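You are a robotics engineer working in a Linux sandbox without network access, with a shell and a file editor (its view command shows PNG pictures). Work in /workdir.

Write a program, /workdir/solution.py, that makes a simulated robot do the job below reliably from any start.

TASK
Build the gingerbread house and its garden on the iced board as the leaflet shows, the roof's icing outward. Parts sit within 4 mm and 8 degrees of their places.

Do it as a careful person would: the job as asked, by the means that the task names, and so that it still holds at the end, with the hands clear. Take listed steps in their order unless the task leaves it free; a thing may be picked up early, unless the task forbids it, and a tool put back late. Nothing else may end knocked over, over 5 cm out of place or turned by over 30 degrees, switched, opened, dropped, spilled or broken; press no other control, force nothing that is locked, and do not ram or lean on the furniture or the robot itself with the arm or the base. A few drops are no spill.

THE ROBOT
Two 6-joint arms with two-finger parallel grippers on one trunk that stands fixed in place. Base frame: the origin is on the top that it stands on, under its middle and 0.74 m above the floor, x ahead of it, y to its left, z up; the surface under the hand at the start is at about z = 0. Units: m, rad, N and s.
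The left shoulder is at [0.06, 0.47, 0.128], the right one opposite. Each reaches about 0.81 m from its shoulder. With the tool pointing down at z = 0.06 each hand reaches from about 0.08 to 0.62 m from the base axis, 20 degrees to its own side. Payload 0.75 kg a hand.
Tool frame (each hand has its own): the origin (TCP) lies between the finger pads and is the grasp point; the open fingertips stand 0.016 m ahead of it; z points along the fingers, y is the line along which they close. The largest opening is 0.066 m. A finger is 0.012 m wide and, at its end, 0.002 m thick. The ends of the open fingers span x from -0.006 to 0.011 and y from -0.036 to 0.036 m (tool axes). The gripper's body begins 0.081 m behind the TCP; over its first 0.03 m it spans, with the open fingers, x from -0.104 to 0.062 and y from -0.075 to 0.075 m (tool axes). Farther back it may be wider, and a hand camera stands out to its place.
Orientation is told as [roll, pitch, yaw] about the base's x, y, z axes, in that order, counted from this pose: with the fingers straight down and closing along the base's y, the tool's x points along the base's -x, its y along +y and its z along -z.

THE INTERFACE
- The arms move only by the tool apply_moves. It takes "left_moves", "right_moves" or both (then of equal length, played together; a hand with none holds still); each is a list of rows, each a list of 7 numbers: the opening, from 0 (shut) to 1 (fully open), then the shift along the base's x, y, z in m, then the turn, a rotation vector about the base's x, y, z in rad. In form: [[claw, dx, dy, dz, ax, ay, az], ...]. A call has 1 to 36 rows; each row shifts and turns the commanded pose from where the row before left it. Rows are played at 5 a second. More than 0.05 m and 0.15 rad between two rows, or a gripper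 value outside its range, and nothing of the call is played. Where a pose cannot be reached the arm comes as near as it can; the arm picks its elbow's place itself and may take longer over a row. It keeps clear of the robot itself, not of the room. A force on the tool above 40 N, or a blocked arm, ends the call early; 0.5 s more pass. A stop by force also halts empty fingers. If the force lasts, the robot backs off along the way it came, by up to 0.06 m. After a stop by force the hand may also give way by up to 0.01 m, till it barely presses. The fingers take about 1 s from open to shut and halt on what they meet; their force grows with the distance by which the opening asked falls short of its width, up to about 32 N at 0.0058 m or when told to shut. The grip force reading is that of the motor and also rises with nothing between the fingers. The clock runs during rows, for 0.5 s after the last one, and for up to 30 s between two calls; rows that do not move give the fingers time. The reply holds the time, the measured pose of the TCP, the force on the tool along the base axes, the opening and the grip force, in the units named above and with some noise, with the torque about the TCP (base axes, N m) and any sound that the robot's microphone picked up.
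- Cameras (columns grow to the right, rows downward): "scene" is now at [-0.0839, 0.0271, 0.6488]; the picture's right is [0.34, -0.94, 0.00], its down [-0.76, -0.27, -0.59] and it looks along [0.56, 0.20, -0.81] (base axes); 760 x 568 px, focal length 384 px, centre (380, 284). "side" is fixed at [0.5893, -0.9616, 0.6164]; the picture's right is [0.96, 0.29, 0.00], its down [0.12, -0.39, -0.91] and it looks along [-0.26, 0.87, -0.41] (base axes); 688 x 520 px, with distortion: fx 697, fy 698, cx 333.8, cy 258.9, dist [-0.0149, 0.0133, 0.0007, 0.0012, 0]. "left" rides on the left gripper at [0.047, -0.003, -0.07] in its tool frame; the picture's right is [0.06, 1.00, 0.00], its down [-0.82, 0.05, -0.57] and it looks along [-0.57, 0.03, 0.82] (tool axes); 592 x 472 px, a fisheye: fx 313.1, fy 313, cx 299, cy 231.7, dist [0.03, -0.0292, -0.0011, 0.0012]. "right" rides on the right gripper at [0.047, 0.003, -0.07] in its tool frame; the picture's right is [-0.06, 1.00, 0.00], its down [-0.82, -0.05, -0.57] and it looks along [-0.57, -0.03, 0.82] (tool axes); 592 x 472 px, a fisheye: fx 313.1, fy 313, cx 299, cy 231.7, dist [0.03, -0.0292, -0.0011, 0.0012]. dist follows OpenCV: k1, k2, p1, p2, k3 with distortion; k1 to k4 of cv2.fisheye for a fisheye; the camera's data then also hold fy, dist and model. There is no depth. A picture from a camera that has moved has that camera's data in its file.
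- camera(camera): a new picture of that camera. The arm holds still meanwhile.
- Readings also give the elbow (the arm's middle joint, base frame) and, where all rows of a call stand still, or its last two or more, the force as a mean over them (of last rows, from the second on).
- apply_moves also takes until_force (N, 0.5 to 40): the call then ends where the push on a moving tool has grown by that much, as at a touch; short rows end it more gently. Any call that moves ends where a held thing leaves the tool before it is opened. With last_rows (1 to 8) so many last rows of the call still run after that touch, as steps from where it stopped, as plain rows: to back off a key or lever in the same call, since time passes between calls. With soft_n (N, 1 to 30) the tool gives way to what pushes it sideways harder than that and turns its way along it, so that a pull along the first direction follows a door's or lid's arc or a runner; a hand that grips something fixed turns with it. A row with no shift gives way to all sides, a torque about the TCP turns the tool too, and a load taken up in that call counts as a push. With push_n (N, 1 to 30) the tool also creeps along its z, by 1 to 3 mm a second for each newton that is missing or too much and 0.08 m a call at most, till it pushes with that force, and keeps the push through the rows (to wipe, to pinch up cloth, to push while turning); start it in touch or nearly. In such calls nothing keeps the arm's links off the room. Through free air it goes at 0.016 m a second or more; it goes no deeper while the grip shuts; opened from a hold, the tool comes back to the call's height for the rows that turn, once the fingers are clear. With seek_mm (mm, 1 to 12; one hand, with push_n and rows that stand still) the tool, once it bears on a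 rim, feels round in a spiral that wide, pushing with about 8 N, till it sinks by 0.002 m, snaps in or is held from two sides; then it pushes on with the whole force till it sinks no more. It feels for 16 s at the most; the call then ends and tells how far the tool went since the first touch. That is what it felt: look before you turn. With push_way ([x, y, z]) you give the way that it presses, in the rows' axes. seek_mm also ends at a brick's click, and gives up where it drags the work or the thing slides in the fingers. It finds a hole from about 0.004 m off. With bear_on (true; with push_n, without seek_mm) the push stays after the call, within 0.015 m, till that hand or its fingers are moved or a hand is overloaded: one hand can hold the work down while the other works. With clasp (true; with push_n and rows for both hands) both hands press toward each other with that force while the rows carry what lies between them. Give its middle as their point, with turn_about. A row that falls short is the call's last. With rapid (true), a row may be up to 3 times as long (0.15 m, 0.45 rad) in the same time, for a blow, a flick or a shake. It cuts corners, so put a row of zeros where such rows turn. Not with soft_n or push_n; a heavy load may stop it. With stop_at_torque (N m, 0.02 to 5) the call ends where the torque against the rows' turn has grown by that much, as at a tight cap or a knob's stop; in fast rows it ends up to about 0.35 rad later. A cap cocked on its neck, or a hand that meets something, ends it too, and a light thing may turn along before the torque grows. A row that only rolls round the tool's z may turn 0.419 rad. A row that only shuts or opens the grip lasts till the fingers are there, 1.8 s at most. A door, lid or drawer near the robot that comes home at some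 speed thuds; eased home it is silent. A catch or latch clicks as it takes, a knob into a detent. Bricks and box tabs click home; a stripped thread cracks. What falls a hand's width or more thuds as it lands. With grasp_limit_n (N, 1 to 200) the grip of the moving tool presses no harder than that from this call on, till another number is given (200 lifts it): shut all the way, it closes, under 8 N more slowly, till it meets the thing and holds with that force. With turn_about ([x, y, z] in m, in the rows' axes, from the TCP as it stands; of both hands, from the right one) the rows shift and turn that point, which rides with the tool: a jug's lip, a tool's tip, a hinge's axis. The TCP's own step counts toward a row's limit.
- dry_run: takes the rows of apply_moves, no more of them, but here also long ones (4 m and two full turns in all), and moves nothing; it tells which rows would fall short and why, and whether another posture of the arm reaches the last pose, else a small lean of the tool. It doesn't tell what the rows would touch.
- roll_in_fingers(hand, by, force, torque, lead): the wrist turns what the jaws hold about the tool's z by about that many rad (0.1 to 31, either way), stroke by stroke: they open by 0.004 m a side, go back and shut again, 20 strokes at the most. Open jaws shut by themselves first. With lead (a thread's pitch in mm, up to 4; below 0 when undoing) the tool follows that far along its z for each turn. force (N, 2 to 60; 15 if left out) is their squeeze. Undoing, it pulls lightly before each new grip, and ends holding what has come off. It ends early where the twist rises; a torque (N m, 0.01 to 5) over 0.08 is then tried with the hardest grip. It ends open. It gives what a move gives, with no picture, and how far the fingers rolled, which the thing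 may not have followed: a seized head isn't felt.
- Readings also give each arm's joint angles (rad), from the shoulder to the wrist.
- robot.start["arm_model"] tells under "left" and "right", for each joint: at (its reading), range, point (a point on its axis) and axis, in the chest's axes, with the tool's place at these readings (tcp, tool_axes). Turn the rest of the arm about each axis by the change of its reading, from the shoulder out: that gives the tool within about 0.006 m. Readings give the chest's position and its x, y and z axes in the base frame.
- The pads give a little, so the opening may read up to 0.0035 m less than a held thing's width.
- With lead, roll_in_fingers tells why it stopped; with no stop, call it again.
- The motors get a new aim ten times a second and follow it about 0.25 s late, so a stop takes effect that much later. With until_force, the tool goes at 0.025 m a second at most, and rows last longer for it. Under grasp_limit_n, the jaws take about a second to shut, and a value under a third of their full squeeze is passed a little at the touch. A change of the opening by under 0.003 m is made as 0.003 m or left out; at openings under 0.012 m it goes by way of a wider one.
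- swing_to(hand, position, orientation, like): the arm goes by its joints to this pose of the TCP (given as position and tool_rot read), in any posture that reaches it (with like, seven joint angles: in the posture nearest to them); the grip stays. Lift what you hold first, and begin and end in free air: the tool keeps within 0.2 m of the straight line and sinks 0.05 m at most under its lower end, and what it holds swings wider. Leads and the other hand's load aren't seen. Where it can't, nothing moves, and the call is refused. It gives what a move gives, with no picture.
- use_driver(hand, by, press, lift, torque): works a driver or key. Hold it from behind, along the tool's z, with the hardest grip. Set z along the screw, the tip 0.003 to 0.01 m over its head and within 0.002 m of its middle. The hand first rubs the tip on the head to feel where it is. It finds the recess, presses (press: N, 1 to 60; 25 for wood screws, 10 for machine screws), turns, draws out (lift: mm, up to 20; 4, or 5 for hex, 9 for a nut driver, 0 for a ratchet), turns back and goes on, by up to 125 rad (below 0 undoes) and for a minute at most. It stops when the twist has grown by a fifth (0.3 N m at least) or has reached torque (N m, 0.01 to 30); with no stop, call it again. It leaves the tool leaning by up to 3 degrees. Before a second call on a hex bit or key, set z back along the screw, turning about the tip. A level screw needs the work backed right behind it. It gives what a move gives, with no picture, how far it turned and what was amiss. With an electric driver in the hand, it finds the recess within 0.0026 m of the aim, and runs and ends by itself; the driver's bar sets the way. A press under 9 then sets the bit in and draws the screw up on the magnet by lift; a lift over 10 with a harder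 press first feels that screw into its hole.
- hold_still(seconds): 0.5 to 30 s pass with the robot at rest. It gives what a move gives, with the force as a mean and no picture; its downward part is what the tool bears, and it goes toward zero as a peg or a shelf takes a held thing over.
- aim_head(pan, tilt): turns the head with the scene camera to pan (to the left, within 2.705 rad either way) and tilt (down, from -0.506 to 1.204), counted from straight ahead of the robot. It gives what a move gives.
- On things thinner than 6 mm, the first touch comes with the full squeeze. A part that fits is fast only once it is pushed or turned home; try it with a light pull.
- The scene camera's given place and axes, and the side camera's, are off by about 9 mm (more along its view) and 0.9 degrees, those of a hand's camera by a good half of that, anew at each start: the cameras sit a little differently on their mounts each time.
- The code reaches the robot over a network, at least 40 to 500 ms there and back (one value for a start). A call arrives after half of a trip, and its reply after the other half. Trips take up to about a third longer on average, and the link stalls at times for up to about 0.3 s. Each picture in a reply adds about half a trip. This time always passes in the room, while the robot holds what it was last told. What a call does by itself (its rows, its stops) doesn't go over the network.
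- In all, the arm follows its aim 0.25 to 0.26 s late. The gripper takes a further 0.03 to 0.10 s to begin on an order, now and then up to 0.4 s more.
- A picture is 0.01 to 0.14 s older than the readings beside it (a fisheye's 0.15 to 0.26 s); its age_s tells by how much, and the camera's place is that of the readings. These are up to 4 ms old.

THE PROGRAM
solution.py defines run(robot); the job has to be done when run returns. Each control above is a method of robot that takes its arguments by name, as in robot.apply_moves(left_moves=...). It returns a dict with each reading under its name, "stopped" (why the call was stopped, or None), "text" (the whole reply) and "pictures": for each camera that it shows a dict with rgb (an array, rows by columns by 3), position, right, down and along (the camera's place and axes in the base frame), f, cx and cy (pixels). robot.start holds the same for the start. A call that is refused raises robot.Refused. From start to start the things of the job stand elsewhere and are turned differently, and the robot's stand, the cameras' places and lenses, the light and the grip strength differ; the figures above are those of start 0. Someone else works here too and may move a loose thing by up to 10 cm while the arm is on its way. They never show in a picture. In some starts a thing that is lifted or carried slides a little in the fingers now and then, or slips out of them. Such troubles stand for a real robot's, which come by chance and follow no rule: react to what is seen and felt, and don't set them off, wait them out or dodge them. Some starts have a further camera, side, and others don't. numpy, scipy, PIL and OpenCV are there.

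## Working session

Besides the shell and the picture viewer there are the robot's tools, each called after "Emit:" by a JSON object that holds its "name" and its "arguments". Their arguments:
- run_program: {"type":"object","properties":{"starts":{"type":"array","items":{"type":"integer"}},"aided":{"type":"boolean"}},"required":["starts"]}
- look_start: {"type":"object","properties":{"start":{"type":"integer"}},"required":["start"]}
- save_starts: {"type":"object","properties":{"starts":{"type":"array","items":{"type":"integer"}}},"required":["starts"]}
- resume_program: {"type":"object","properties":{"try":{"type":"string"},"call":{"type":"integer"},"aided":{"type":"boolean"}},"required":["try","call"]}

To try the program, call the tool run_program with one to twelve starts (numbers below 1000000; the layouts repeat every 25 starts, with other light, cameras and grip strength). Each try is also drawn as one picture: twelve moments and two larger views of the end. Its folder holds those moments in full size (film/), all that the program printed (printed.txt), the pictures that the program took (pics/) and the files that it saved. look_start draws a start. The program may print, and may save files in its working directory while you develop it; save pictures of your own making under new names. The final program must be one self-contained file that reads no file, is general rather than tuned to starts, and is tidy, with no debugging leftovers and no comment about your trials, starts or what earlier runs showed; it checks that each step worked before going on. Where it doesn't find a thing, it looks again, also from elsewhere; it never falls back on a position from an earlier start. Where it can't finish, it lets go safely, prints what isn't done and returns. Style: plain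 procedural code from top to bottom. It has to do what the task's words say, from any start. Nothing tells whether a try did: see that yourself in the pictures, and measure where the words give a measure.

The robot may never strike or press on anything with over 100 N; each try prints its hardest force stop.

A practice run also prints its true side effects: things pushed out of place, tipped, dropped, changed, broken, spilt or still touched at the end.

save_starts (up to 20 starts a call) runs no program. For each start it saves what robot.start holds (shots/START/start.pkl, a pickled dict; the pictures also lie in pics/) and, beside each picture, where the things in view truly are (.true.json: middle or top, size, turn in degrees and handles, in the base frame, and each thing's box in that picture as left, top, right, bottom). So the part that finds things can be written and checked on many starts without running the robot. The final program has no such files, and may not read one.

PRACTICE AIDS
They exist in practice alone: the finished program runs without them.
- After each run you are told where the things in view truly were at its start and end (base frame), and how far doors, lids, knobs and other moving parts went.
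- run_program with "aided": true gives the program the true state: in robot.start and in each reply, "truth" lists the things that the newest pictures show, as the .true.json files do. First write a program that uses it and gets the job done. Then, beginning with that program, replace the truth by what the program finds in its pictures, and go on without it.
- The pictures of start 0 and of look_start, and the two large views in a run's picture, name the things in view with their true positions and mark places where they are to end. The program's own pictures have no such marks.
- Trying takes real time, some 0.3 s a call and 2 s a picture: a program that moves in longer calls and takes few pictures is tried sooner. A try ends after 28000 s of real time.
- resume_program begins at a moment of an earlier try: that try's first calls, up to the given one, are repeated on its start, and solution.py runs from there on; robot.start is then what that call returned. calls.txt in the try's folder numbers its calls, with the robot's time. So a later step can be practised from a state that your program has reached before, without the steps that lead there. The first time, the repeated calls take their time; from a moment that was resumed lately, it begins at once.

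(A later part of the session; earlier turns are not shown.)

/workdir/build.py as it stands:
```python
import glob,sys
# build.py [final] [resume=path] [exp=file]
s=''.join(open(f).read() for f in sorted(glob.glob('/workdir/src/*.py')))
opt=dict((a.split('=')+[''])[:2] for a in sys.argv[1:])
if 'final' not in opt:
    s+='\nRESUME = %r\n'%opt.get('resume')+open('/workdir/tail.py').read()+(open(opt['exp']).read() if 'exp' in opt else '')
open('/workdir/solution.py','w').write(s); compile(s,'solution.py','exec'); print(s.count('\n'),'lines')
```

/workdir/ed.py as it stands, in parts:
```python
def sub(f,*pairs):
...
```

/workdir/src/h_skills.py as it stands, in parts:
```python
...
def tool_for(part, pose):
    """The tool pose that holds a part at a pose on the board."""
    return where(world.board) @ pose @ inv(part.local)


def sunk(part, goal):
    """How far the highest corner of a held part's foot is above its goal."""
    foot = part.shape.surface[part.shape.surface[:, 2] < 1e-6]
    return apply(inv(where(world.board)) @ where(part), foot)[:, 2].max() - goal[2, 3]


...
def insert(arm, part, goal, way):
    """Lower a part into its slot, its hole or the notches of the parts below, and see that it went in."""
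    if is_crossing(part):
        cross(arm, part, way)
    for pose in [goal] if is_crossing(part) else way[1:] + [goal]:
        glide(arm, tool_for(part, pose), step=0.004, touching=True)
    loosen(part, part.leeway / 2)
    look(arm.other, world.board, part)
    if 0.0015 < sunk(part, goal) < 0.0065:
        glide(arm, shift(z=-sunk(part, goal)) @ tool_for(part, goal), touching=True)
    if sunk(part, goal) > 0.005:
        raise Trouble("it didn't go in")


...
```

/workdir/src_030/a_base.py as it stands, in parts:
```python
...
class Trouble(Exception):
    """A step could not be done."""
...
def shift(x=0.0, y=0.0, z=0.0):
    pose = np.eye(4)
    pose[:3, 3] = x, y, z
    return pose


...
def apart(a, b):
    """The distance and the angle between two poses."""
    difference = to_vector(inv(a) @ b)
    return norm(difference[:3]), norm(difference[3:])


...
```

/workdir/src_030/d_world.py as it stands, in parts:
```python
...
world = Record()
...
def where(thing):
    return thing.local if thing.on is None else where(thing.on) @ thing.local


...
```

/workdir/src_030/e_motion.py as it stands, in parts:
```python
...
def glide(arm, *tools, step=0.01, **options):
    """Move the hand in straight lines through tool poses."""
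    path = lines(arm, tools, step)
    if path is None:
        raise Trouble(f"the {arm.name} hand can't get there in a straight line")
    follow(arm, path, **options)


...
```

```bash
cd /workdir && python3 - <<'E'
from ed import sub
sub('h','''    if 0.0015 < sunk(part, goal) < 0.0065:
        glide(arm, shift(z=-sunk(part, goal)) @ tool_for(part, goal), touching=True)
    if sunk(part, goal) > 0.005:
        raise Trouble("it didn't go in")
''','''    if 0.0015 < sunk(part, goal) < 0.0065 and not part.shape.round:
        glide(arm, shift(z=-sunk(part, goal)) @ tool_for(part, goal), touching=True)
    astray = apart(where(part), where(world.board) @ goal)[0] > (0.004 if part.shape.round else 0.006)
    if astray or sunk(part, goal) > 0.005:
        raise Trouble("it didn't go in")
''')
E
cat src/a_base.py src/b_shapes.py
```

```text
"""Build the gingerbread house and its garden on the iced board.

Every thing is known by its shape and is found by fitting that shape's edges to the pictures of the hand
cameras.  Lengths are in metres and angles in radians unless a name or a comment says otherwise; a pose
is a 4 x 4 matrix.
"""
from contextlib import suppress
from functools import cache
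from itertools import product

import cv2
import numpy as np
from scipy.linalg import block_diag
from scipy.ndimage import gaussian_filter1d, map_coordinates
from scipy.spatial import cKDTree
from scipy.spatial.transform import Rotation

MM = 0.001
DEG = np.pi / 180
HANDS = ("left", "right")
inv = np.linalg.inv
norm = np.linalg.norm


class Record:
    """A bundle of named values."""

    def __init__(self, **values):
        vars(self).update(values)


class Trouble(Exception):
    """A step could not be done."""


class NoWay(Trouble):
    """An arm could not set out."""


# ---------------------------------------------------------------- poses

def shift(x=0.0, y=0.0, z=0.0):
    pose = np.eye(4)
    pose[:3, 3] = x, y, z
    return pose


def turn(axis, angle):
    i, j = {"x": (1, 2), "y": (2, 0), "z": (0, 1)}[axis]
    pose = np.eye(4)
    pose[i, i] = pose[j, j] = np.cos(angle)
    pose[j, i] = np.sin(angle)
    pose[i, j] = -pose[j, i]
    return pose


def from_vector(vector):
    """The pose for a shift and a rotation vector."""
    pose = shift(*vector[:3])
    pose[:3, :3] = cv2.Rodrigues(np.array(vector[3:], float))[0]
    return pose


def to_vector(pose):
    return np.r_[pose[:3, 3], Rotation.from_matrix(pose[:3, :3]).as_rotvec()]


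def from_axes(x, z, origin):
    """The pose with this z axis and with its x axis as near to x as can be."""
    z = unit(np.array(z, float))
    x = unit(np.array(x, float) - z * np.dot(x, z))
    pose = shift(*origin)
    pose[:3, :3] = np.c_[x, np.cross(z, x), z]
    return pose


def apply(pose, points):
    return np.asarray(points) @ pose[:3, :3].T + pose[:3, 3]


def unit(vectors):
    return vectors / (norm(vectors, axis=-1, keepdims=True) + 1e-12)


def heading(pose):
    return np.arctan2(pose[1, 0], pose[0, 0])


def levelled(pose):
    """The same place and heading, standing flat on the table."""
    return shift(pose[0, 3], pose[1, 3]) @ turn("z", heading(pose))


def apart(a, b):
    """The distance and the angle between two poses."""
    difference = to_vector(inv(a) @ b)
    return norm(difference[:3]), norm(difference[3:])


# ---------------------------------------------------------------- arm kinematics

SHOULDER = {"left": np.array([0.06, 0.47, 0.128]), "right": np.array([0.06, -0.47, 0.128])}
JOINT_SIGN = {"left": np.array([-1, 1, 1, -1, 1, -1]), "right": np.ones(6)}
JOINT_LOW = np.array([-2.5, -1.75, 0.6, -2.0, 0.22, -2.97])      # short of a straight elbow or wrist
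JOINT_HIGH = np.array([2.5, 1.17, 3.0, 2.0, 2.15, 2.97])
UPPER_ARM, UPPER_BEND, FOREARM, WRIST_TO_TCP = np.hypot(0.06, 0.3), np.arctan2(0.06, 0.3), 0.3, 0.2
DOWN = np.diag([-1.0, 1.0, -1.0, 1.0])


def links(hand, q):
    """The poses of the elbow, the wrist and the tool at the joint angles q."""
    elbow = shift(*SHOULDER[hand]) @ turn("z", q[0]) @ turn("y", q[1]) @ shift(0.06, 0, 0.3) @ turn("y", q[2])
    wrist = elbow @ shift(z=FOREARM) @ turn("z", q[3]) @ turn("y", q[4])
    return elbow, wrist, wrist @ turn("z", q[5]) @ shift(z=WRIST_TO_TCP)


def forward(hand, q):
    return links(hand, q)[2]


def inverse(hand, tool, near=None):
    """The joint angles for a tool pose, elbow up, or None where the wrist is out of reach.

    With near, they are those of the same posture; otherwise the wrist bends downward."""
    wrist = tool[:3, 3] - WRIST_TO_TCP * tool[:3, 2] - SHOULDER[hand]
    distance = norm(wrist)
    bend = (distance ** 2 - UPPER_ARM ** 2 - FOREARM ** 2) / (2 * UPPER_ARM * FOREARM)
    if abs(bend) > 1:
        return None
    bend = np.arccos(bend)
    lead = np.arctan2(FOREARM * np.sin(bend), UPPER_ARM + FOREARM * np.cos(bend))
    q = np.zeros(6)
    q[:3] = np.arctan2(wrist[1], wrist[0]), np.arccos(wrist[2] / distance) - lead - UPPER_BEND, bend + UPPER_BEND
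    rest = (turn("z", q[0]) @ turn("y", q[1] + q[2]))[:3, :3].T @ tool[:3, :3]
    options = []
    for s in (1, -1):
        q[3:] = (np.arctan2(s * rest[1, 2], s * rest[0, 2]), s * np.arccos(np.clip(rest[2, 2], -1, 1)),
                 np.arctan2(s * rest[2, 1], -s * rest[2, 0]))
        options.append(q.copy() if near is None else near + (q - near + np.pi) % (2 * np.pi) - np.pi)
    return options[0] if near is None else min(options, key=lambda option: norm(option - near))


# ---------------------------------------------------------------- cameras

def fisheye_gain(k, angle):
    square = angle * angle
    return 1 + square * (k[0] + square * (k[1] + square * (k[2] + square * k[3])))


def project(view, points):
    """The pixels of points that are given in the camera's frame."""
    if view.fisheye:
        radius = np.hypot(points[..., 0], points[..., 1]) + 1e-12
        angle = np.minimum(np.arctan2(radius, points[..., 2]), 1.5)
        scale = angle * fisheye_gain(view.dist, angle) / radius
    else:
        scale = 1 / np.maximum(points[..., 2], 1e-3)
    return points[..., :2] * scale[..., None] * view.focal + view.centre


def pixels(view, points):
    """The pixels of points that are given in the base frame."""
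    return project(view, apply(inv(view.pose), points))


def rays(view, spots):
    """Unit directions through pixels, in the base frame."""
    flat = (np.asarray(spots, float) - view.centre) / view.focal
    radius = norm(flat, axis=-1, keepdims=True) + 1e-12
    angle = radius if view.fisheye else np.arctan(radius)
    for _ in range(8 if view.fisheye else 0):
        angle = np.minimum(radius / fisheye_gain(view.dist, angle), 1.5)
    return np.concatenate([flat / radius * np.sin(angle), np.cos(angle)], -1) @ view.pose[:3, :3].T


def in_frame(view, spots, border=4):
    height, width = view.rgb.shape[:2]
    inside = ((spots > border) & (spots < (width - 1 - border, height - 1 - border))).all(-1)
    return inside & (norm(spots - view.centre, axis=-1) < 318) if view.fisheye else inside


def sample(image, spots, order=1):
    if image.ndim == 3:
        return np.stack([sample(image[..., c], spots, order) for c in range(image.shape[2])], -1)
    return map_coordinates(image, [spots[..., 1], spots[..., 0]], order=order, mode="nearest")


def make_view(picture):
    rgb = np.asarray(picture["rgb"], np.float32)
    return Record(rgb=rgb, hidden=np.zeros(rgb.shape[:2], np.uint8),
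                  pose=from_axes(picture["right"], picture["along"], picture["position"]),
                  fisheye=picture.get("model") == "fisheye", dist=picture.get("dist"),
                  focal=np.array([picture["f"], picture.get("fy", picture["f"])]),
                  centre=np.array([picture["cx"], picture["cy"]]))


# ---------------------------------------------------------------- shapes
# A shape has a body (an outline in x and z, drawn out along y), points on its surface, and edges.
# Each row of edges holds a point, the normals of the two faces that meet there, and two colour cues, of which
# either may show.  A cue weighs the step in log red, green and blue from outside an edge to inside it.

CUES = {"brown": (2.8, 0, -2.8), "wood": (5.0, 0, -5.0), "green": (-3.3, 3.3, 0), "red": (2.5, -2.5, 0),
        "yellow": (0, 2.5, -2.5), "dark": (-1.1, -1.1, -1.1), "white": (0, 3.0, 3.0),
        "striped": (0, -1.5, 4.5, 2.5, -2.5, 0)}
UP = np.array([0.0, 0.0, 1.0])


def spaced(a, b, step):
    """Points at the middles of equal pieces of the line from a to b."""
    a, b = np.array(a, float), np.array(b, float)
    count = max(1, int(round(norm(b - a) / step)))
    return a + (np.arange(count)[:, None] + 0.5) / count * (b - a)


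def edge_rows(points_mm, face_a, face_b, cue):
    cues = np.resize(CUES[cue], (2, 3))
    return np.hstack(np.broadcast_arrays(np.asarray(points_mm) * MM, face_a, face_b, *cues))


def mark_rows(points_mm, outward, cue, facing=UP):
    """Edges of something flat that is drawn on a face."""
    return edge_rows(points_mm, facing + 0.001 * outward, 0.001 * outward - facing, cue)


def moved_edges(pose, edges):
    turned = edges[:, :9].reshape(-1, 3, 3) @ pose[:3, :3].T
    turned[:, 0] += pose[:3, 3]
    return np.c_[turned.reshape(-1, 9), edges[:, 9:]]


def oblong_mark(x, y, length, width, cue="dark", z=16):
    corners = np.array([(-length, -width), (length, -width), (length, width), (-length, width)]) / 2 + (x, y)
    rows = []
    for a, b in zip(corners, np.roll(corners, -1, 0)):
        outward = unit(np.array([b[1] - a[1], a[0] - b[0], 0]))
        rows.append(mark_rows(spaced((*a, z), (*b, z), 4), outward, cue))
    return np.vstack(rows)


def round_mark(x, y, radius, z=16):
    angles = np.arange(8) * np.pi / 4
    outward = np.c_[np.cos(angles), np.sin(angles), 0 * angles]
    return mark_rows(outward * radius + (x, y, z), outward, "dark")


def mirrored(half):
    return np.array(half + [(-x, z) for x, z in half[::-1] if x], float)


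def arc(x, z, radius, first, last, count):
    angles = np.linspace(first, last, count) * DEG
    return list(zip(x + radius * np.cos(angles), z + radius * np.sin(angles)))


def prism(half_outline, thickness, cue, step=2.5):
    """A plate from the right half of its outline, listed anticlockwise, in mm."""
    outline, y = mirrored(half_outline), thickness / 2
    corners = np.c_[outline[:, 0], 0 * outline[:, 0], outline[:, 1]]
    runs = unit(np.roll(corners, -1, 0) - corners)
    rims, across = np.cross(runs, (0, -1, 0)), np.array([0, 1.0, 0])
    edges, surface = [], []
    for k, (a, b) in enumerate(zip(corners, np.roll(corners, -1, 0))):
        for side in (across, -across):
            edges.append(edge_rows(spaced(a, b, step) + side * y, side, rims[k], cue))
        if runs[k] @ rims[k - 1] < 0:
            edges.append(edge_rows(spaced(a - across * (y - 1), a + across * (y - 1), step * 0.6),
                                   rims[k - 1], rims[k], cue))
        for depth in np.linspace(-y, y, 2 + int(thickness / step / 1.4)):
            surface.append(np.vstack([a, spaced(a, b, 1.4 * step)]) + across * depth)
    low, high = outline.min(0), outline.max(0)
    surface += [[(x, -y, z), (x, y, z)] for x in np.arange(low[0], high[0], 1.4 * step)
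                for z in np.arange(low[1], high[1], 1.4 * step)
                if cv2.pointPolygonTest(np.float32(outline), (x, z), True) > 1]
    return Record(outline=outline * MM, half=y * MM, cue=cue, round=False, height=high[1] * MM,
                  edges=np.vstack(edges), surface=np.vstack(surface) * MM)


def lathe(pieces):
    """A round thing about z from pieces, each a list of (radius, z) in mm with the cue of its outline, if any."""
    angles = np.arange(24) * np.pi / 12
    radial = np.c_[np.cos(angles), np.sin(angles), 0 * angles]
    midway = unit(radial + np.roll(radial, 1, 0))
    edges, surface = [], []
    for profile, cue in pieces:
        profile = np.array(profile, float)
        runs = unit(np.diff(profile, axis=0))
        facets = [midway * slope[1] - UP * slope[0] for slope in runs]
        for k, facet in enumerate(facets):
            for radius, z in spaced(profile[k], profile[k + 1], 2.5):
                surface.append(radial[::3] * radius + UP * z)
                if cue:
                    edges.append(edge_rows(radial * radius + UP * z, facet, np.roll(facet, -1, 0), cue))
            if k and cue:
                edges.append(edge_rows(midway * profile[k, 0] + UP * profile[k, 1], facets[k - 1], facet, cue))
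    outline = mirrored([corner for profile, _ in pieces for corner in profile]) * MM
    return Record(outline=outline, half=outline[:, 0].max(), cue=cue, round=True,
                  height=outline[:, 1].max(), edges=np.vstack(edges), surface=np.vstack(surface) * MM)


def slab(width, length, height, cue):
    return prism([(width / 2, 0), (width / 2, height)], length, cue, step=4)


HOLES = {"yellow": 122, "red": -115.4}


def iced_board():
    """A red base under white icing, with the slots, the holes and the stones of the path."""
    shape = slab(280, 210, 16, "red")
    shape.edges = np.vstack([shape.edges[shape.edges[:, 2] == 0], oblong_mark(0, 0, 280, 210, "white")]
                            + [oblong_mark(x, 32, 7.4, 126.4) for x in (-43, 43)]
                            + [oblong_mark(x, 20, 34.4, 7.4) for x in (-107, 107)]
                            + [oblong_mark(-58, -75, 38.4, 7.4), oblong_mark(58, -75, 67.4, 7.4)]
                            + [round_mark(x, -72, 2.7) for x in HOLES.values()]
                            + [round_mark(4 * (-1) ** k, -28 - 16 * k, 6) for k in range(5)])
    return shape


def notch(x, mouth, root):
    """A slot for a crossing plate, met from the left at the bottom or from the right at the top."""
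    s = np.sign(root - mouth)
    side = [(-6.7, mouth), (-3.7, mouth + 3 * s), (-3.7, root)]
    return [(x + s * dx, z) for dx, z in side + [(-dx, z) for dx, z in side[::-1]]]


def gable(door):
    side_and_hook = [(60, 0), (60, 50.5), (71, 66.6), (65.9, 71.7), (61, 66.8), (4.8, 123)]
    return prism(door + notch(43, 0, 37) + side_and_hook, 6, "brown")


def lollipop(colour):
    collar = [(2, 8), (7.4, 8), (7.4, 11), (4, 14), (2, 14)]
    return lathe([([(0, 0), (2, 0), (2, 8)], None), (collar, colour), ([(2, 14), (2, 46)], None),
                  (arc(0, 57, 11, -80, 90, 13), colour)])


WALL = prism([(62, 0), (62, 80)] + notch(43, 80, 43), 6, "brown")
DOOR_GABLE = gable(arc(0, 36.5, 14.5, 75, 0, 6) + [(14.5, 0)])
WINDOW_GABLE = gable([])
ROOF = prism([(62, 0), (62, 84)], 6, "brown")
LOWER_TREE = prism([(16, 0), (16, 16), (28, 16), (16, 36), (22.5, 36), (11.5, 58)] + notch(0, 58, 32.5)[:3], 6, "green")
POINTED_TREE = prism(notch(0, 0, 27)[3:] + [(16, 0), (16, 8), (28, 8), (16, 28), (22.5, 28), (10.5, 50), (15.2, 50),
                                            (0, 76)], 6, "green")
MAN = prism([(18, 0), (18, 8.5), (9.8, 27.5), (9.8, 36)] + arc(19.5, 41.2, 5.1, -90, 90, 7) + [(6, 46.6), (6, 50.5)]
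            + arc(0, 59, 10.4, -40, 70, 7) + [(0, 69.5)], 6, "brown")
FENCE = prism([(32.5, 0), (32.5, 35), (26, 43), (19.5, 35), (13, 43), (6.5, 35), (0, 43)], 6, "brown")
STICK = lathe([([(0, 0), (6, 0), (6, 120), (0, 120)], "striped")])
LOLLIPOPS = {"yellow": lollipop("yellow"), "red": lollipop("red")}

BOARD = iced_board()
RACK = slab(156, 240, 19.5, "wood")
TRAY = slab(165, 240, 20, "wood")


def leaflet():
    sheet, lean = prism([(210, 0), (210, 297)], 1, "white", step=6), turn("x", -30 * DEG)
    return Record(outline=None, cue="white", edges=moved_edges(lean, sheet.edges), surface=apply(lean, sheet.surface))


LEAFLET = leaflet()


def box(x, y, z):
    return np.array(list(product(x, y, z))) * MM


def box_surface(x, y, z, step):
    ticks = [np.linspace(low, high, 2 + int((high - low) / step)) for low, high in (x, y, z)]
    return np.array([p for p in product(*ticks) if p[0] in x or p[1] in y or p[2] in z]) * MM


def tube(a, b, radius):
    angles = np.arange(20) * np.pi / 10
    axes = from_axes((0.3, 0.9, 0.1), np.subtract(b, a), (0, 0, 0))
    ring = apply(axes, np.c_[np.cos(angles), np.sin(angles), 0 * angles])
    return (spaced(a, b, 0.012)[:, None] + radius * ring).reshape(-1, 3)


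# The hand in the tool's frame, in mm: a finger's corners, its sharp edges, its cross-sections (z, x from, x to,
# y from, y to), and the boxes of the rail, the camera, the housing on the far side and the wrist.
FINGER = np.array([(-1.6, 0, 15.1), (9, 0, 15.1), (8.6, 2.4, 15), (-1.6, 2.4, 15), (-25, 6.5, -50), (-21, 26.5, -42),
                   (19.8, 26.5, -42), (21, 5.7, -42), (28, 7, -54), (28, 30, -54), (-25, 30, -54), (-25, 8, -68),
                   (20, 30, -68)]) * MM
FINGER_LINES = [((-2.3, 0.15, 12), (-24.3, 6.3, -48), (-1, 0, 0)), ((1, 0, 15.1), (7, 0, 15.1), (0, -0.5, 1)),
                ((9, 3.4, 11.8), (17.6, 21.7, -30.8), (1, 1, 0.3))]
FINGER_SECTIONS = np.array([(-70, -27, 28, 8, 30), (-55, -27, 28, 7, 30), (-42, -22, 20, 5.7, 26.5),
                            (15.1, -1.6, 9, 0, 2.4)])
HAND_BOXES = [((-22, 22), (-75, 75), (-110, -81)), ((22, 62), (-13, 13), (-100, -68)),
              ((-104, -60), (-30, 30), (-135, -95)), ((-60, -28), (-15, 15), (-150, -115)),
              ((-28, 28), (-30, 30), (-165, -110))]
PINCH_X = 3.7 * MM


def finger(points, gap, side):
    """Points of a finger, moved to their places at this gap."""
    return (points + (0, gap / 2, 0)) * (1, side, 1)


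@cache
def hand_surface(gap_mm):
    """Points on the hand, each with the room that it needs around it."""
    points = []
    for z in (15.1, 12, 9, 5, 1, -4, -10, -16, -23, -32, -42, -55, -68):
        x0, x1, y0, y1 = (np.interp(z, FINGER_SECTIONS[:, 0], column) for column in FINGER_SECTIONS.T[1:])
        points.append(box(np.linspace(x0, x1, 3 + (z < 0)), np.linspace(y0, y1, 2 + (z < -20)), [z]))
    points = np.vstack([finger(np.vstack(points), gap_mm * MM, side) for side in (1, -1)]
                       + [box_surface(*sides, 16) for sides in HAND_BOXES])
    return points, np.interp(points[:, 2], (-0.08, -0.01), (0.007, 0))
```

```bash
cd /workdir && cat src/c_vision.py; for r in 8421:365:388 8421:546:568 8505:512:533 8723:300:321 8913:294:315 9109:86:108 9403:92:114 9403:322:343 9403:377:398; do IFS=: read a b c <<< $r; echo "== $r"; ./lg 032_start$a $((c-9)) $((c-1)) 150 | grep "glide\|INSERT"; done
```

```text
# ---------------------------------------------------------------- fitting shapes to pictures

RANDOM = np.random.default_rng(0)
CELL = 0.004
GAMMA = 2.2


def spread(shift_mm, turn_deg, about=(0, 0, 0)):
    """The covariance of a pose that may be shifted, and turned about a point, by so much."""
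    sizes = np.r_[np.broadcast_to(shift_mm, 3) * MM, np.broadcast_to(turn_deg, 3) * DEG]
    return carried(shift(*about), np.diag(sizes ** 2))


def adjoint(pose):
    rotation = pose[:3, :3]
    return np.block([[rotation, np.cross(pose[:3, 3], rotation.T).T], [np.zeros((3, 3)), rotation]])


def carried(pose, covariance):
    """A covariance, told in the frame in which its own frame has this pose."""
    return adjoint(pose) @ covariance @ adjoint(pose).T


def cover(view, points, margin=4):
    """Mark what a convex body takes up in the picture as hidden."""
    points = np.vstack([(1 - t) * points[:, None] + t * points[None] for t in (0, 0.25, 0.5)]).reshape(-1, 3)
    points = apply(inv(view.pose), points)
    if (points[:, 2] > 0.005).any():
        hull = cv2.convexHull(np.int32(project(view, points[points[:, 2] > 0.005])))
        cv2.fillConvexPoly(view.hidden, hull, 1)
        cv2.polylines(view.hidden, [hull], True, 1, 2 * margin)


def hits(shape, pose, eye, points, beyond):
    """Which rays from the eye pass through the body before they reach their points, or at all if beyond."""
    eye, points = apply(inv(pose), eye), apply(inv(pose), points)
    ray = points - eye + 1e-12
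    enter, leave = np.sort([(y - eye[1]) / ray[:, 1] for y in (-shape.half, shape.half)], 0)
    enter, leave = np.maximum(enter, 0), np.minimum(leave, np.inf if beyond else 1)
    corner, side = shape.outline - eye[::2], np.roll(shape.outline, -1, 0) - shape.outline
    area = np.outer(ray[:, 0], side[:, 1]) - np.outer(ray[:, 2], side[:, 0]) + 1e-18
    depth = (corner[:, 0] * side[:, 1] - corner[:, 1] * side[:, 0]) / area
    along = (np.outer(ray[:, 2], corner[:, 0]) - np.outer(ray[:, 0], corner[:, 1])) / area
    crossing = (along >= 0) & (along < 1)
    before, within = (crossing & (depth < enter[:, None])).sum(1), (crossing & (depth < leave[:, None])).sum(1)
    return (enter < leave) & ((before % 2 == 1) | (within > before))


def contour(view, edges, pose, bodies):
    """The edges that show as outlines, with their pixels and with how these follow a small move of the pose.

    Each body that may hide them is (shape, pose, margin in pixels, whether it also blinds edges before it)."""
    eye = view.pose[:3, 3]
    to_eye = unit(apply(inv(pose), eye) - edges[:, :3])
    a, b = (edges[:, 3:6] * to_eye).sum(1), (edges[:, 6:9] * to_eye).sum(1)
    index = np.flatnonzero(a * b < 0)
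    outward = unit(edges[index, 3:6] * abs(b[index, None]) + edges[index, 6:9] * abs(a[index, None]))
    points, step = apply(pose, edges[index, :3]), outward @ pose[:3, :3].T
    spots = pixels(view, points)
    way = (pixels(view, points + 1e-5 * step) - spots) / 1e-5
    gain = norm(way, axis=1, keepdims=True) + 1e-9
    shown = in_frame(view, spots) & ((points - eye) @ view.pose[:3, 2] > 0.02) & (sample(view.hidden, spots, 0) == 0)
    for shape, place, margin, beyond in bodies:
        for offset in {0.3, margin, -margin} - {0}:
            probes = points + step / gain * offset
            shown[shown] = ~hits(shape, place, eye, probes[shown] + 0.004 * (eye - probes[shown]), beyond)
    slope = gain * np.c_[outward, np.cross(edges[index, :3], outward)]
    return Record(index=index[shown], spots=spots[shown], way=(way / gain)[shown], slope=slope[shown],
                  cues=edges[index[shown], 9:])


def responses(view, outline, span):
    """Along each outline's normal, in half pixels: how well each place fits the cue, and its sharpness."""
    steps = np.arange(-2 * span - 8, 2 * span + 9) / 2
    colours = sample(view.rgb, outline.spots[:, None] + steps[:, None] * outline.way[:, None])
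    level = np.log(gaussian_filter1d(colours, 1.2, axis=1) + 12) @ outline.cues.reshape(-1, 2, 3).transpose(0, 2, 1)
    fitting = np.clip(level[:, 4:-12] - level[:, 12:-4], 0, 1).max(2)
    light = colours ** GAMMA / (colours.mean((1, 2), keepdims=True) + 1) ** (GAMMA - 1) / GAMMA
    sharpness = norm(gaussian_filter1d(light, 1.5, axis=1, order=1), axis=2)
    left, middle, right = sharpness[:, 7:-9], sharpness[:, 8:-8], sharpness[:, 9:-7]
    peak = (middle > left) & (middle >= right)
    offsets = steps[8:-8] + 0.25 * (left - right) / np.minimum(left - 2 * middle + right, -1e-6)
    return peak * fitting * np.clip(middle / 2.5, 0, 1), offsets


def doubts(slope, covariance):
    """By how many pixels each outline is uncertain."""
    return np.sqrt(((slope @ covariance) * slope).sum(1))


def best_guess(strength, slope, expected, covariance, span):
    """The move that brings most outlines onto edges, found by drawing ever closer guesses.

    Outlines that alone tell about some direction count for more."""
    belief, best, scatter = inv(covariance), expected, covariance
    worth = doubts(slope, inv(belief + slope.T @ slope)) ** 2 + 3 / len(slope)
    blurs = np.array([1.6, 2.5, 4, 7, 12, 20])
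    tables = np.stack([np.minimum(gaussian_filter1d(strength, blur, axis=1, mode="constant") * blur * 2.5, 1)
                       for blur in blurs])
    rows = np.arange(len(slope))
    for _ in range(7):
        table = tables[np.minimum(np.searchsorted(blurs, 0.7 * doubts(slope, scatter)), 5), rows]
        guesses = best + RANDOM.standard_normal((600, 6)) @ np.linalg.cholesky(scatter).T
        columns = np.clip(np.rint(2 * (guesses @ slope.T + span)), 0, 4 * span).astype(int)
        score = 8 * table[rows, columns] @ worth - 0.5 * doubts(guesses - expected, belief) ** 2
        elite = guesses[np.argsort(-score)[:30]]
        best, scatter = elite[:8].mean(0), np.cov(elite.T) * 1.4 + 1e-6 * covariance
    return best


def fit(view, edges, prior, covariance, others=(), own=()):
    """Fit a pose to the picture, from a prior pose and its covariance.

    Gives the pose, the picture's information about it, how the picture pulls it from the prior, and the
    count and share of the outlines that were found."""
    pose, swell = prior, 0.0
    for stage, shrink in enumerate((1, 0.4, 0.15, 0, 0, 0)):
        bodies = list(others) + [(shape, pose @ place, margin, beyond) for shape, place, margin, beyond in own]
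        outline = contour(view, edges, pose, bodies)
        if len(outline.spots) < 6:
            return Record(count=0, share=0.0)
        span = int(np.clip(3 * shrink * doubts(outline.slope, covariance).max(), 3, 60))
        strength, offsets = responses(view, outline, span)
        back = to_vector(inv(pose) @ prior)
        if shrink:
            some = slice(None, None, 1 + len(strength) // 200)
            pose = pose @ from_vector(best_guess(strength[some], outline.slope[some], back * (stage == 0),
                                                 covariance * shrink ** 2, span))
            continue
        rows, width = np.arange(len(strength)), 2.5 / (stage - 2)
        columns = np.argmax(strength * np.exp(-0.5 * (offsets / (width + 1)) ** 2), 1)
        strength, offsets = strength[rows, columns], offsets[rows, columns]
        strength *= strength > 0.3
        slope, move = np.c_[outline.slope, np.ones(len(rows))], np.r_[np.zeros(6), swell]
        belief = block_diag(inv(covariance), 1 / 0.25 ** 2)
        for _ in range(4):
            misfit = offsets - slope @ move
            weights = strength / (1 + (misfit / (0.45 * width)) ** 2) ** 2 / (0.3 ** 2 * (1 + len(rows) / 60))
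            normal = slope.T * weights @ slope
            move = np.linalg.solve(normal + belief, slope.T * weights @ offsets + belief @ np.r_[back, 0])
        pose, swell = pose @ from_vector(move[:6]), move[6]
    found = (strength > 0) & (abs(misfit) < 0.8)
    information = normal[:6, :6] - np.outer(normal[6, :6], normal[6, :6]) / (normal[6, 6] + belief[6, 6])
    return Record(pose=pose, information=information, pull=inv(covariance) @ to_vector(inv(prior) @ pose),
                  count=found.sum(), share=found.mean())


def standing_scores(view, edges, around, span, headings):
    """How well a picture shows a thing that stands flat, for each heading and each cell within a span of a point."""
    inner, border = int(span / CELL), int(abs(edges[:, :2]).max() * 1.42 / CELL) + 2
    ticks = np.arange(-inner - border, inner + border + 1) * CELL
    grid = np.stack(np.meshgrid(around[0] + ticks, around[1] + ticks, [0.0], indexing="ij"), -1)[:, :, 0]
    logs = np.log(cv2.GaussianBlur(view.rgb, (0, 0), 1.2) + 12)

    @cache
    def from_above(level):
        spots = np.float32(pixels(view, grid + UP * level * 0.005))
        shown = np.uint8(in_frame(view, spots) & (sample(view.hidden, spots, 0) == 0))
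        return cv2.remap(logs, spots[..., 0], spots[..., 1], cv2.INTER_LINEAR), cv2.erode(shown, np.ones((3, 3)))

    @cache
    def evidence(level, cue, twelfth):
        picture, shown = from_above(level)
        along_x, along_y = np.gradient(picture @ np.float32(cue))
        fall = -2.5 * (along_x * np.cos(twelfth * np.pi / 6) + along_y * np.sin(twelfth * np.pi / 6))
        across = 2.5 * np.hypot(along_x, along_y)
        near = cv2.dilate(np.float32(np.clip(fall, 0, 1) * (fall > 0.85 * across) * shown), np.ones((3, 3)))
        return cv2.GaussianBlur(near, (0, 0), 0.8) - np.float32(0.25) * shown

    size = 2 * inner + 1
    scores = np.zeros((len(headings), size, size), np.float32)
    for score, angle in zip(scores, headings):
        turned = moved_edges(turn("z", angle), edges)
        to_eye = unit(view.pose[:3, 3] - turned[:, :3] - (*around[:2], 0))
        a, b = (turned[:, 3:6] * to_eye).sum(1), (turned[:, 6:9] * to_eye).sum(1)
        outward = turned[:, 3:6] * abs(b[:, None]) + turned[:, 6:9] * abs(a[:, None])
        keys = np.rint(np.c_[turned[:, :2] / CELL + border, turned[:, 2] / 0.005,
                             np.arctan2(outward[:, 1], outward[:, 0]) * 6 / np.pi]).astype(int)
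        index = np.flatnonzero(a * b < 0)
        for k in index[np.linspace(0, len(index) - 1, 220).astype(int)]:
            i, j, level, twelfth = keys[k]
            score += evidence(level, tuple(edges[k, 9:12]), twelfth % 12)[i:i + size, j:j + size]
    return scores


def search(views, edges, around, span, headings):
    """The likeliest places for a thing that stands flat within a span of a point, best first."""
    scores, best = sum(standing_scores(view, edges, around, span, headings) for view in views), []
    for k in np.argsort(-scores.max((1, 2))):
        cell = np.subtract(np.unravel_index(scores[k].argmax(), scores[k].shape), int(span / CELL))
        pose = shift(*(around[:2] + cell * CELL)) @ turn("z", headings[k])
        if all(max(np.divide(apart(pose, other), (0.015, 8 * DEG))) > 1 for other in best):
            best.append(pose)
    return best[:4]


def coloured(view, colour):
    """Where a picture shows a lollipop's colour."""
    red, green, blue = np.log(cv2.GaussianBlur(view.rgb, (0, 0), 0.8) + 12).transpose(2, 0, 1)
    if colour == "red":
        return (red - green > 0.55) & (green - blue < 0.45 * (red - green) - 0.05) & (view.hidden == 0)
    return (green - blue > 0.7) & (red - green < 0.4 * (green - blue)) & (red > green - 0.05) & (view.hidden == 0)


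def lying_lollipops(view, colour):
    """Poses of lollipops that would explain round spots of their colour: flat, or with either end on something."""
    mask, angles, poses = coloured(view, colour), np.arange(90) * 4 * DEG, []
    count, labels, stats, centres = cv2.connectedComponentsWithStats(np.uint8(mask))
    for k, (level, rise) in product(range(1, count), ((0.011, 0.09), (0.028, 0.09), (0.03, 0.55), (0.011, -0.35))):
        ray, (_, _, width, height, area) = rays(view, centres[k]), stats[k]
        if area < 25 or ray[2] > -0.3 or not 0.65 < width / height < 1.55 or area < 0.55 * width * height:
            continue
        distance = (level - view.pose[2, 3]) / ray[2]
        if not 0.0087 < np.sqrt(area / np.pi) * distance / view.focal[0] < 0.014:
            continue
        ball, ways = view.pose[:3, 3] + ray * distance, unit(np.c_[np.cos(angles), np.sin(angles), rise + 0 * angles])
        collars = sample(cv2.GaussianBlur(np.float32(mask & (labels != k)), (0, 0), width / 6),
                         pixels(view, ball - 0.0455 * ways))
        peaks = (collars > np.maximum(np.roll(collars, 1), 0.15)) & (collars >= np.roll(collars, -1))
        poses += [from_axes(UP, way, ball - 0.057 * way) for way in ways[peaks]]
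    return poses
== 8421:365:388
[379] glide r err [1.1 1 -0.6 -0.3 -0.2 -0.1] F [6.3, 9.5, -3.9]
[380] glide r err [0.2 0.7 0.2 0.2 0 0.2] F [7.4, 12.3, -3.7]
[381] glide r err [0 0.1 0.8 -0.1 0 -0.2] F [8.9, 14.4, -3.3]
[382] glide r* err [-1.2 -1.4 2.1 0.1 0.5 -0.2] F [-2.7, -3.2, 2.9]
[383] glide r* err [-0.8 -2.2 2.6 0.1 0.2 0.3] F [-7.5, -12.2, 0.6]
[384] glide r* err [-0.6 -0.8 1.2 -0.2 0.2 0.2] F [8.2, 12.5, -3.3]
[385] glide r* err [-0.2 -0.9 3 -0.2 0.5 0.2] F [-6.4, -13.5, 0.7]
[386] glide r* err [-1 -1.3 6.3 0.1 0.5 0 ] F [-7.2, -15.6, 3.3]
[387] INSERT lower tree half False [-0.9 -1.1 6.9 0.3 0.4 0 ]
== 8421:546:568
[559] glide l err [0.3 0.6 -0.5 0.1 -0.2 0.1] F [-0.4, 1.4, 2.8]
[560] glide l err [-0.6 0.5 1.5 0 0.3 -0.1] F [1.8, -6.8, -4.1]
[561] glide l err [-0.1 0.2 -0.8 0.1 -0.1 -0.1] F [-0.5, 0.7, 2.8]
[562] glide l* err [0.8 -0.1 2.7 0.1 -0.3 -0.3] F [-0.2, 0.4, 8.8]
[563] glide l* err [-2.7 2.3 0.8 0.2 0.3 -0.7] F [-5.1, 6.0, 3.3]
[564] glide l* err [-0.7 0 5 -0.2 0.7 -0.2] F [3.7, -8.8, -1.6]
[565] glide l* err [-3.1 -1.8 7.2 -0.7 1 -0.2] F [4.3, -12.0, 2.6]
[566] glide l* err [-4.2 -1.7 9.5 -0.8 0.9 -0.3] F [-0.8, -2.1, 20.8]
[567] INSERT fence False [-3.8 -2 9.9 -0.9 -0.8 -0.5]
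== 8505:512:533
[525] glide r err [-0.2 -1.9 0 -0.1 -0.1 -0.4] F [-3.1, -7.4, -0.4]
[526] glide r err [0.1 0.2 0 -0.1 0 -0.1] F [-4.7, -11.4, -3.1]
[527] glide r* err [0.6 -0.7 4.2 0 -0.3 -0.1] F [0.4, -1.1, 1.8]
[528] glide r* err [-1.3 -0.4 3.9 -0.1 -0.3 0 ] F [-4.2, -9.7, 0.9]
[529] glide r* err [0.6 -1.6 6.5 -0.2 -0.5 0.2] F [8.3, 16.7, -1.7]
[530] glide r* err [3.6 1.7 6.4 -0.2 -0.4 0 ] F [5.9, 14.6, -3.5]
[531] glide r* err [4.5 0.4 7.2 -0.2 -1.2 0 ] F [3.3, 9.5, 6.2]
[532] INSERT fence False [4.6 0.5 7 -0.2 -1.4 -0.1]
== 8723:300:321
[312] glide r err [0 0.5 1.4 -0.2 -0.3 0.1] F [2.1, 4.8, -5.7]
[313] glide r err [1.2 0.1 -0.6 0 -0.3 0 ] F [5.6, 16.1, -1.6]
[314] glide r err [0.2 -1.2 -0.2 0.1 0.2 0.1] F [4.9, 14.9, -1.6]
[315] glide r* err [0 -1.6 2.5 -0.1 0 -0.2] F [-4.6, -13.5, 7.3]
[316] glide r* err [-1.4 -5.2 2.6 -0.2 0.1 -0.1] F [-5.4, -13.7, 5.8]
[317] glide r* err [-2.4 -3.5 5.2 -0.3 0.6 0 ] F [3.5, 14.0, 2.4]
[318] glide r* err [-2.3 -2.9 6.7 0.1 1.1 -0.1] F [-2.8, -11.9, 9.2]
[319] glide r* err [-2.8 -2.4 8.6 0 1.1 -0.1] F [-2.8, -12.8, 10.2]
[320] INSERT lower tree half False [-2.1 -2.6 9 -0.2 -0.4 -0.1]
== 8913:294:315
[306] glide r err [-0.7 -0.2 -2.5 0 0.3 0 ] F [-3.1, -13.9, -1.0]
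[307] glide r err [-0.4 0.5 2.3 -0.1 -0.1 -0.1] F [0.8, 2.9, -6.0]
[308] glide r err [1.1 0.4 1.5 -0.1 -0.2 0.1] F [-1.1, -4.5, 3.4]
[309] glide r* err [1 0.9 2.3 0.2 -0.3 0.1] F [0.5, 1.9, 8.5]
[310] glide r* err [3 3.6 3 0.3 -0.4 0.4] F [-4.7, -11.6, 3.2]
[311] glide r* err [0 0.6 4.5 0.1 -0.2 0.1] F [2.6, 12.0, 3.6]
[312] glide r* err [0.8 -0.7 5.7 0.2 -0.2 0.1] F [4.1, 10.2, 2.4]
[313] glide r* err [1.4 -1 7.4 -0.3 -0.3 0 ] F [2.5, 7.6, 5.3]
[314] INSERT lower tree half False [1.7 -0.9 7.3 -0.3 -0.2 -0.1]
== 9109:86:108
[99] glide l err [-0.2 0.7 2 0 0 0.1] F [0.7, -0.9, 3.8]
[101] glide l err [-0.4 0.3 -0.1 0.1 0.1 0.2] F [-1.2, 1.8, 1.4]
[102] glide l* err [0.3 -1.9 1.3 -0.4 -0.2 -0.3] F [4.3, -5.3, 7.9]
[103] glide l* err [2.5 0.1 2.3 -0.3 -0.3 0.1] F [-8.9, 11.9, 0.1]
[104] glide l* err [0.3 -3.4 3.3 -0.4 -0.6 -0.3] F [8.9, -10.6, 4.1]
[105] glide l* err [2.5 -3.4 5.1 -0.9 -0.3 0.1] F [7.5, -9.8, 4.8]
[106] glide l* err [4.7 -3.9 7.5 -1.3 -0.7 0 ] F [7.2, -8.5, 6.3]
[107] INSERT side wall False [3.7 -4.2 7.8 -1.4 0.1 -0.1]
== 9403:92:114
[105] glide l err [-1.2 1 -3.6 0.2 0.3 0.1] F [-4.1, 6.0, 2.9]
[106] glide l err [0.7 -1.3 0.6 -0.2 0 -0.2] F [-10.2, 10.0, -3.2]
[107] glide l err [1.4 -0.4 1.3 -0.2 -0.3 -0.1] F [13.1, -12.8, 0.9]
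[108] glide l* err [-1.7 -1.7 -0.3 0.1 0.4 0.3] F [-5.1, 5.8, 5.3]
[109] glide l* err [0.4 0.3 -0.5 0.2 0.4 0.3] F [-10.0, 12.1, 0.2]
[110] glide l* err [-1.4 -0.9 2.2 0 0 -0.1] F [11.6, -11.8, 1.2]
[111] glide l* err [2.5 -0.5 6 -0.4 -0.3 0.2] F [10.0, -8.8, 3.9]
[112] glide l* err [4.9 -0.2 7.9 -0.8 -0.5 0.5] F [7.4, -5.5, 7.4]
[113] INSERT side wall False [4.1 -0.4 7.9 -0.9 0.1 0.2]
== 9403:322:343
[334] glide l err [0.1 -1.5 -1.5 -0.4 0.2 0 ] F [-5.9, 2.6, 0.2]
[335] glide l err [0.7 -0.2 -0.6 0.2 0 -0.1] F [2.8, -1.4, -4.6]
[336] glide l err [-1.1 1.1 0.5 0.3 -0.1 0 ] F [1.9, -2.3, -6.9]
[337] glide l* err [1 -0.4 1.5 0.1 -0.1 0 ] F [-1.2, 1.0, 3.7]
[338] glide l* err [1.1 -1 0.8 -0.1 0.2 -0.1] F [-8.7, 1.9, 0.0]
[339] glide l* err [-1.1 1 3.8 -0.1 -0.1 0.3] F [5.1, 1.3, 3.1]
[340] glide l* err [1.9 1.7 5.6 0.3 -0.5 0.1] F [6.0, -1.7, 2.4]
[341] glide l* err [3.8 2.7 7.5 0.6 -0.7 0 ] F [-0.9, 1.8, 13.2]
[342] INSERT lower tree half False [3.8 2.7 7.5 0.6 -0.7 0 ]
== 9403:377:398
[389] glide r err [2.2 -2.3 3.2 -0.3 -0.4 -0.2] F [-2.4, -3.7, 1.8]
[391] glide r err [0.3 0 0.1 0.1 -0.1 -0.1] F [11.3, 15.6, -3.5]
[392] glide r* err [1.1 -0.1 2.4 0.1 -0.5 -0.3] F [2.7, 3.0, 7.4]
[393] glide r* err [1.7 4 2.9 0.3 -0.3 0.3] F [-10.7, -12.3, 1.5]
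[394] glide r* err [3.4 1.9 4.9 -0.2 -0.5 0 ] F [8.7, 13.8, 1.0]
[395] glide r* err [1.9 1.1 6.8 -0.4 -0.7 -0.1] F [-8.0, -13.0, 5.1]
[396] glide r* err [1.9 0.3 8.9 -0.3 -1.1 -0.1] F [-8.3, -13.1, 6.7]
[397] INSERT lower tree half False [0.6 0.9 9.1 0.2 1.4 -0.1]
```

```bash
cd /workdir && cp -r src src_033 && python3 build.py final && python3 -m pyflakes solution.py 2>&1 | head; awk 'length>120{print FILENAME": "FNR}' solution.py; grep -n "open(\|DEV\|pickle\|truth" solution.py
```

```text
2191 lines
python3.13: No module named pyflakes
```

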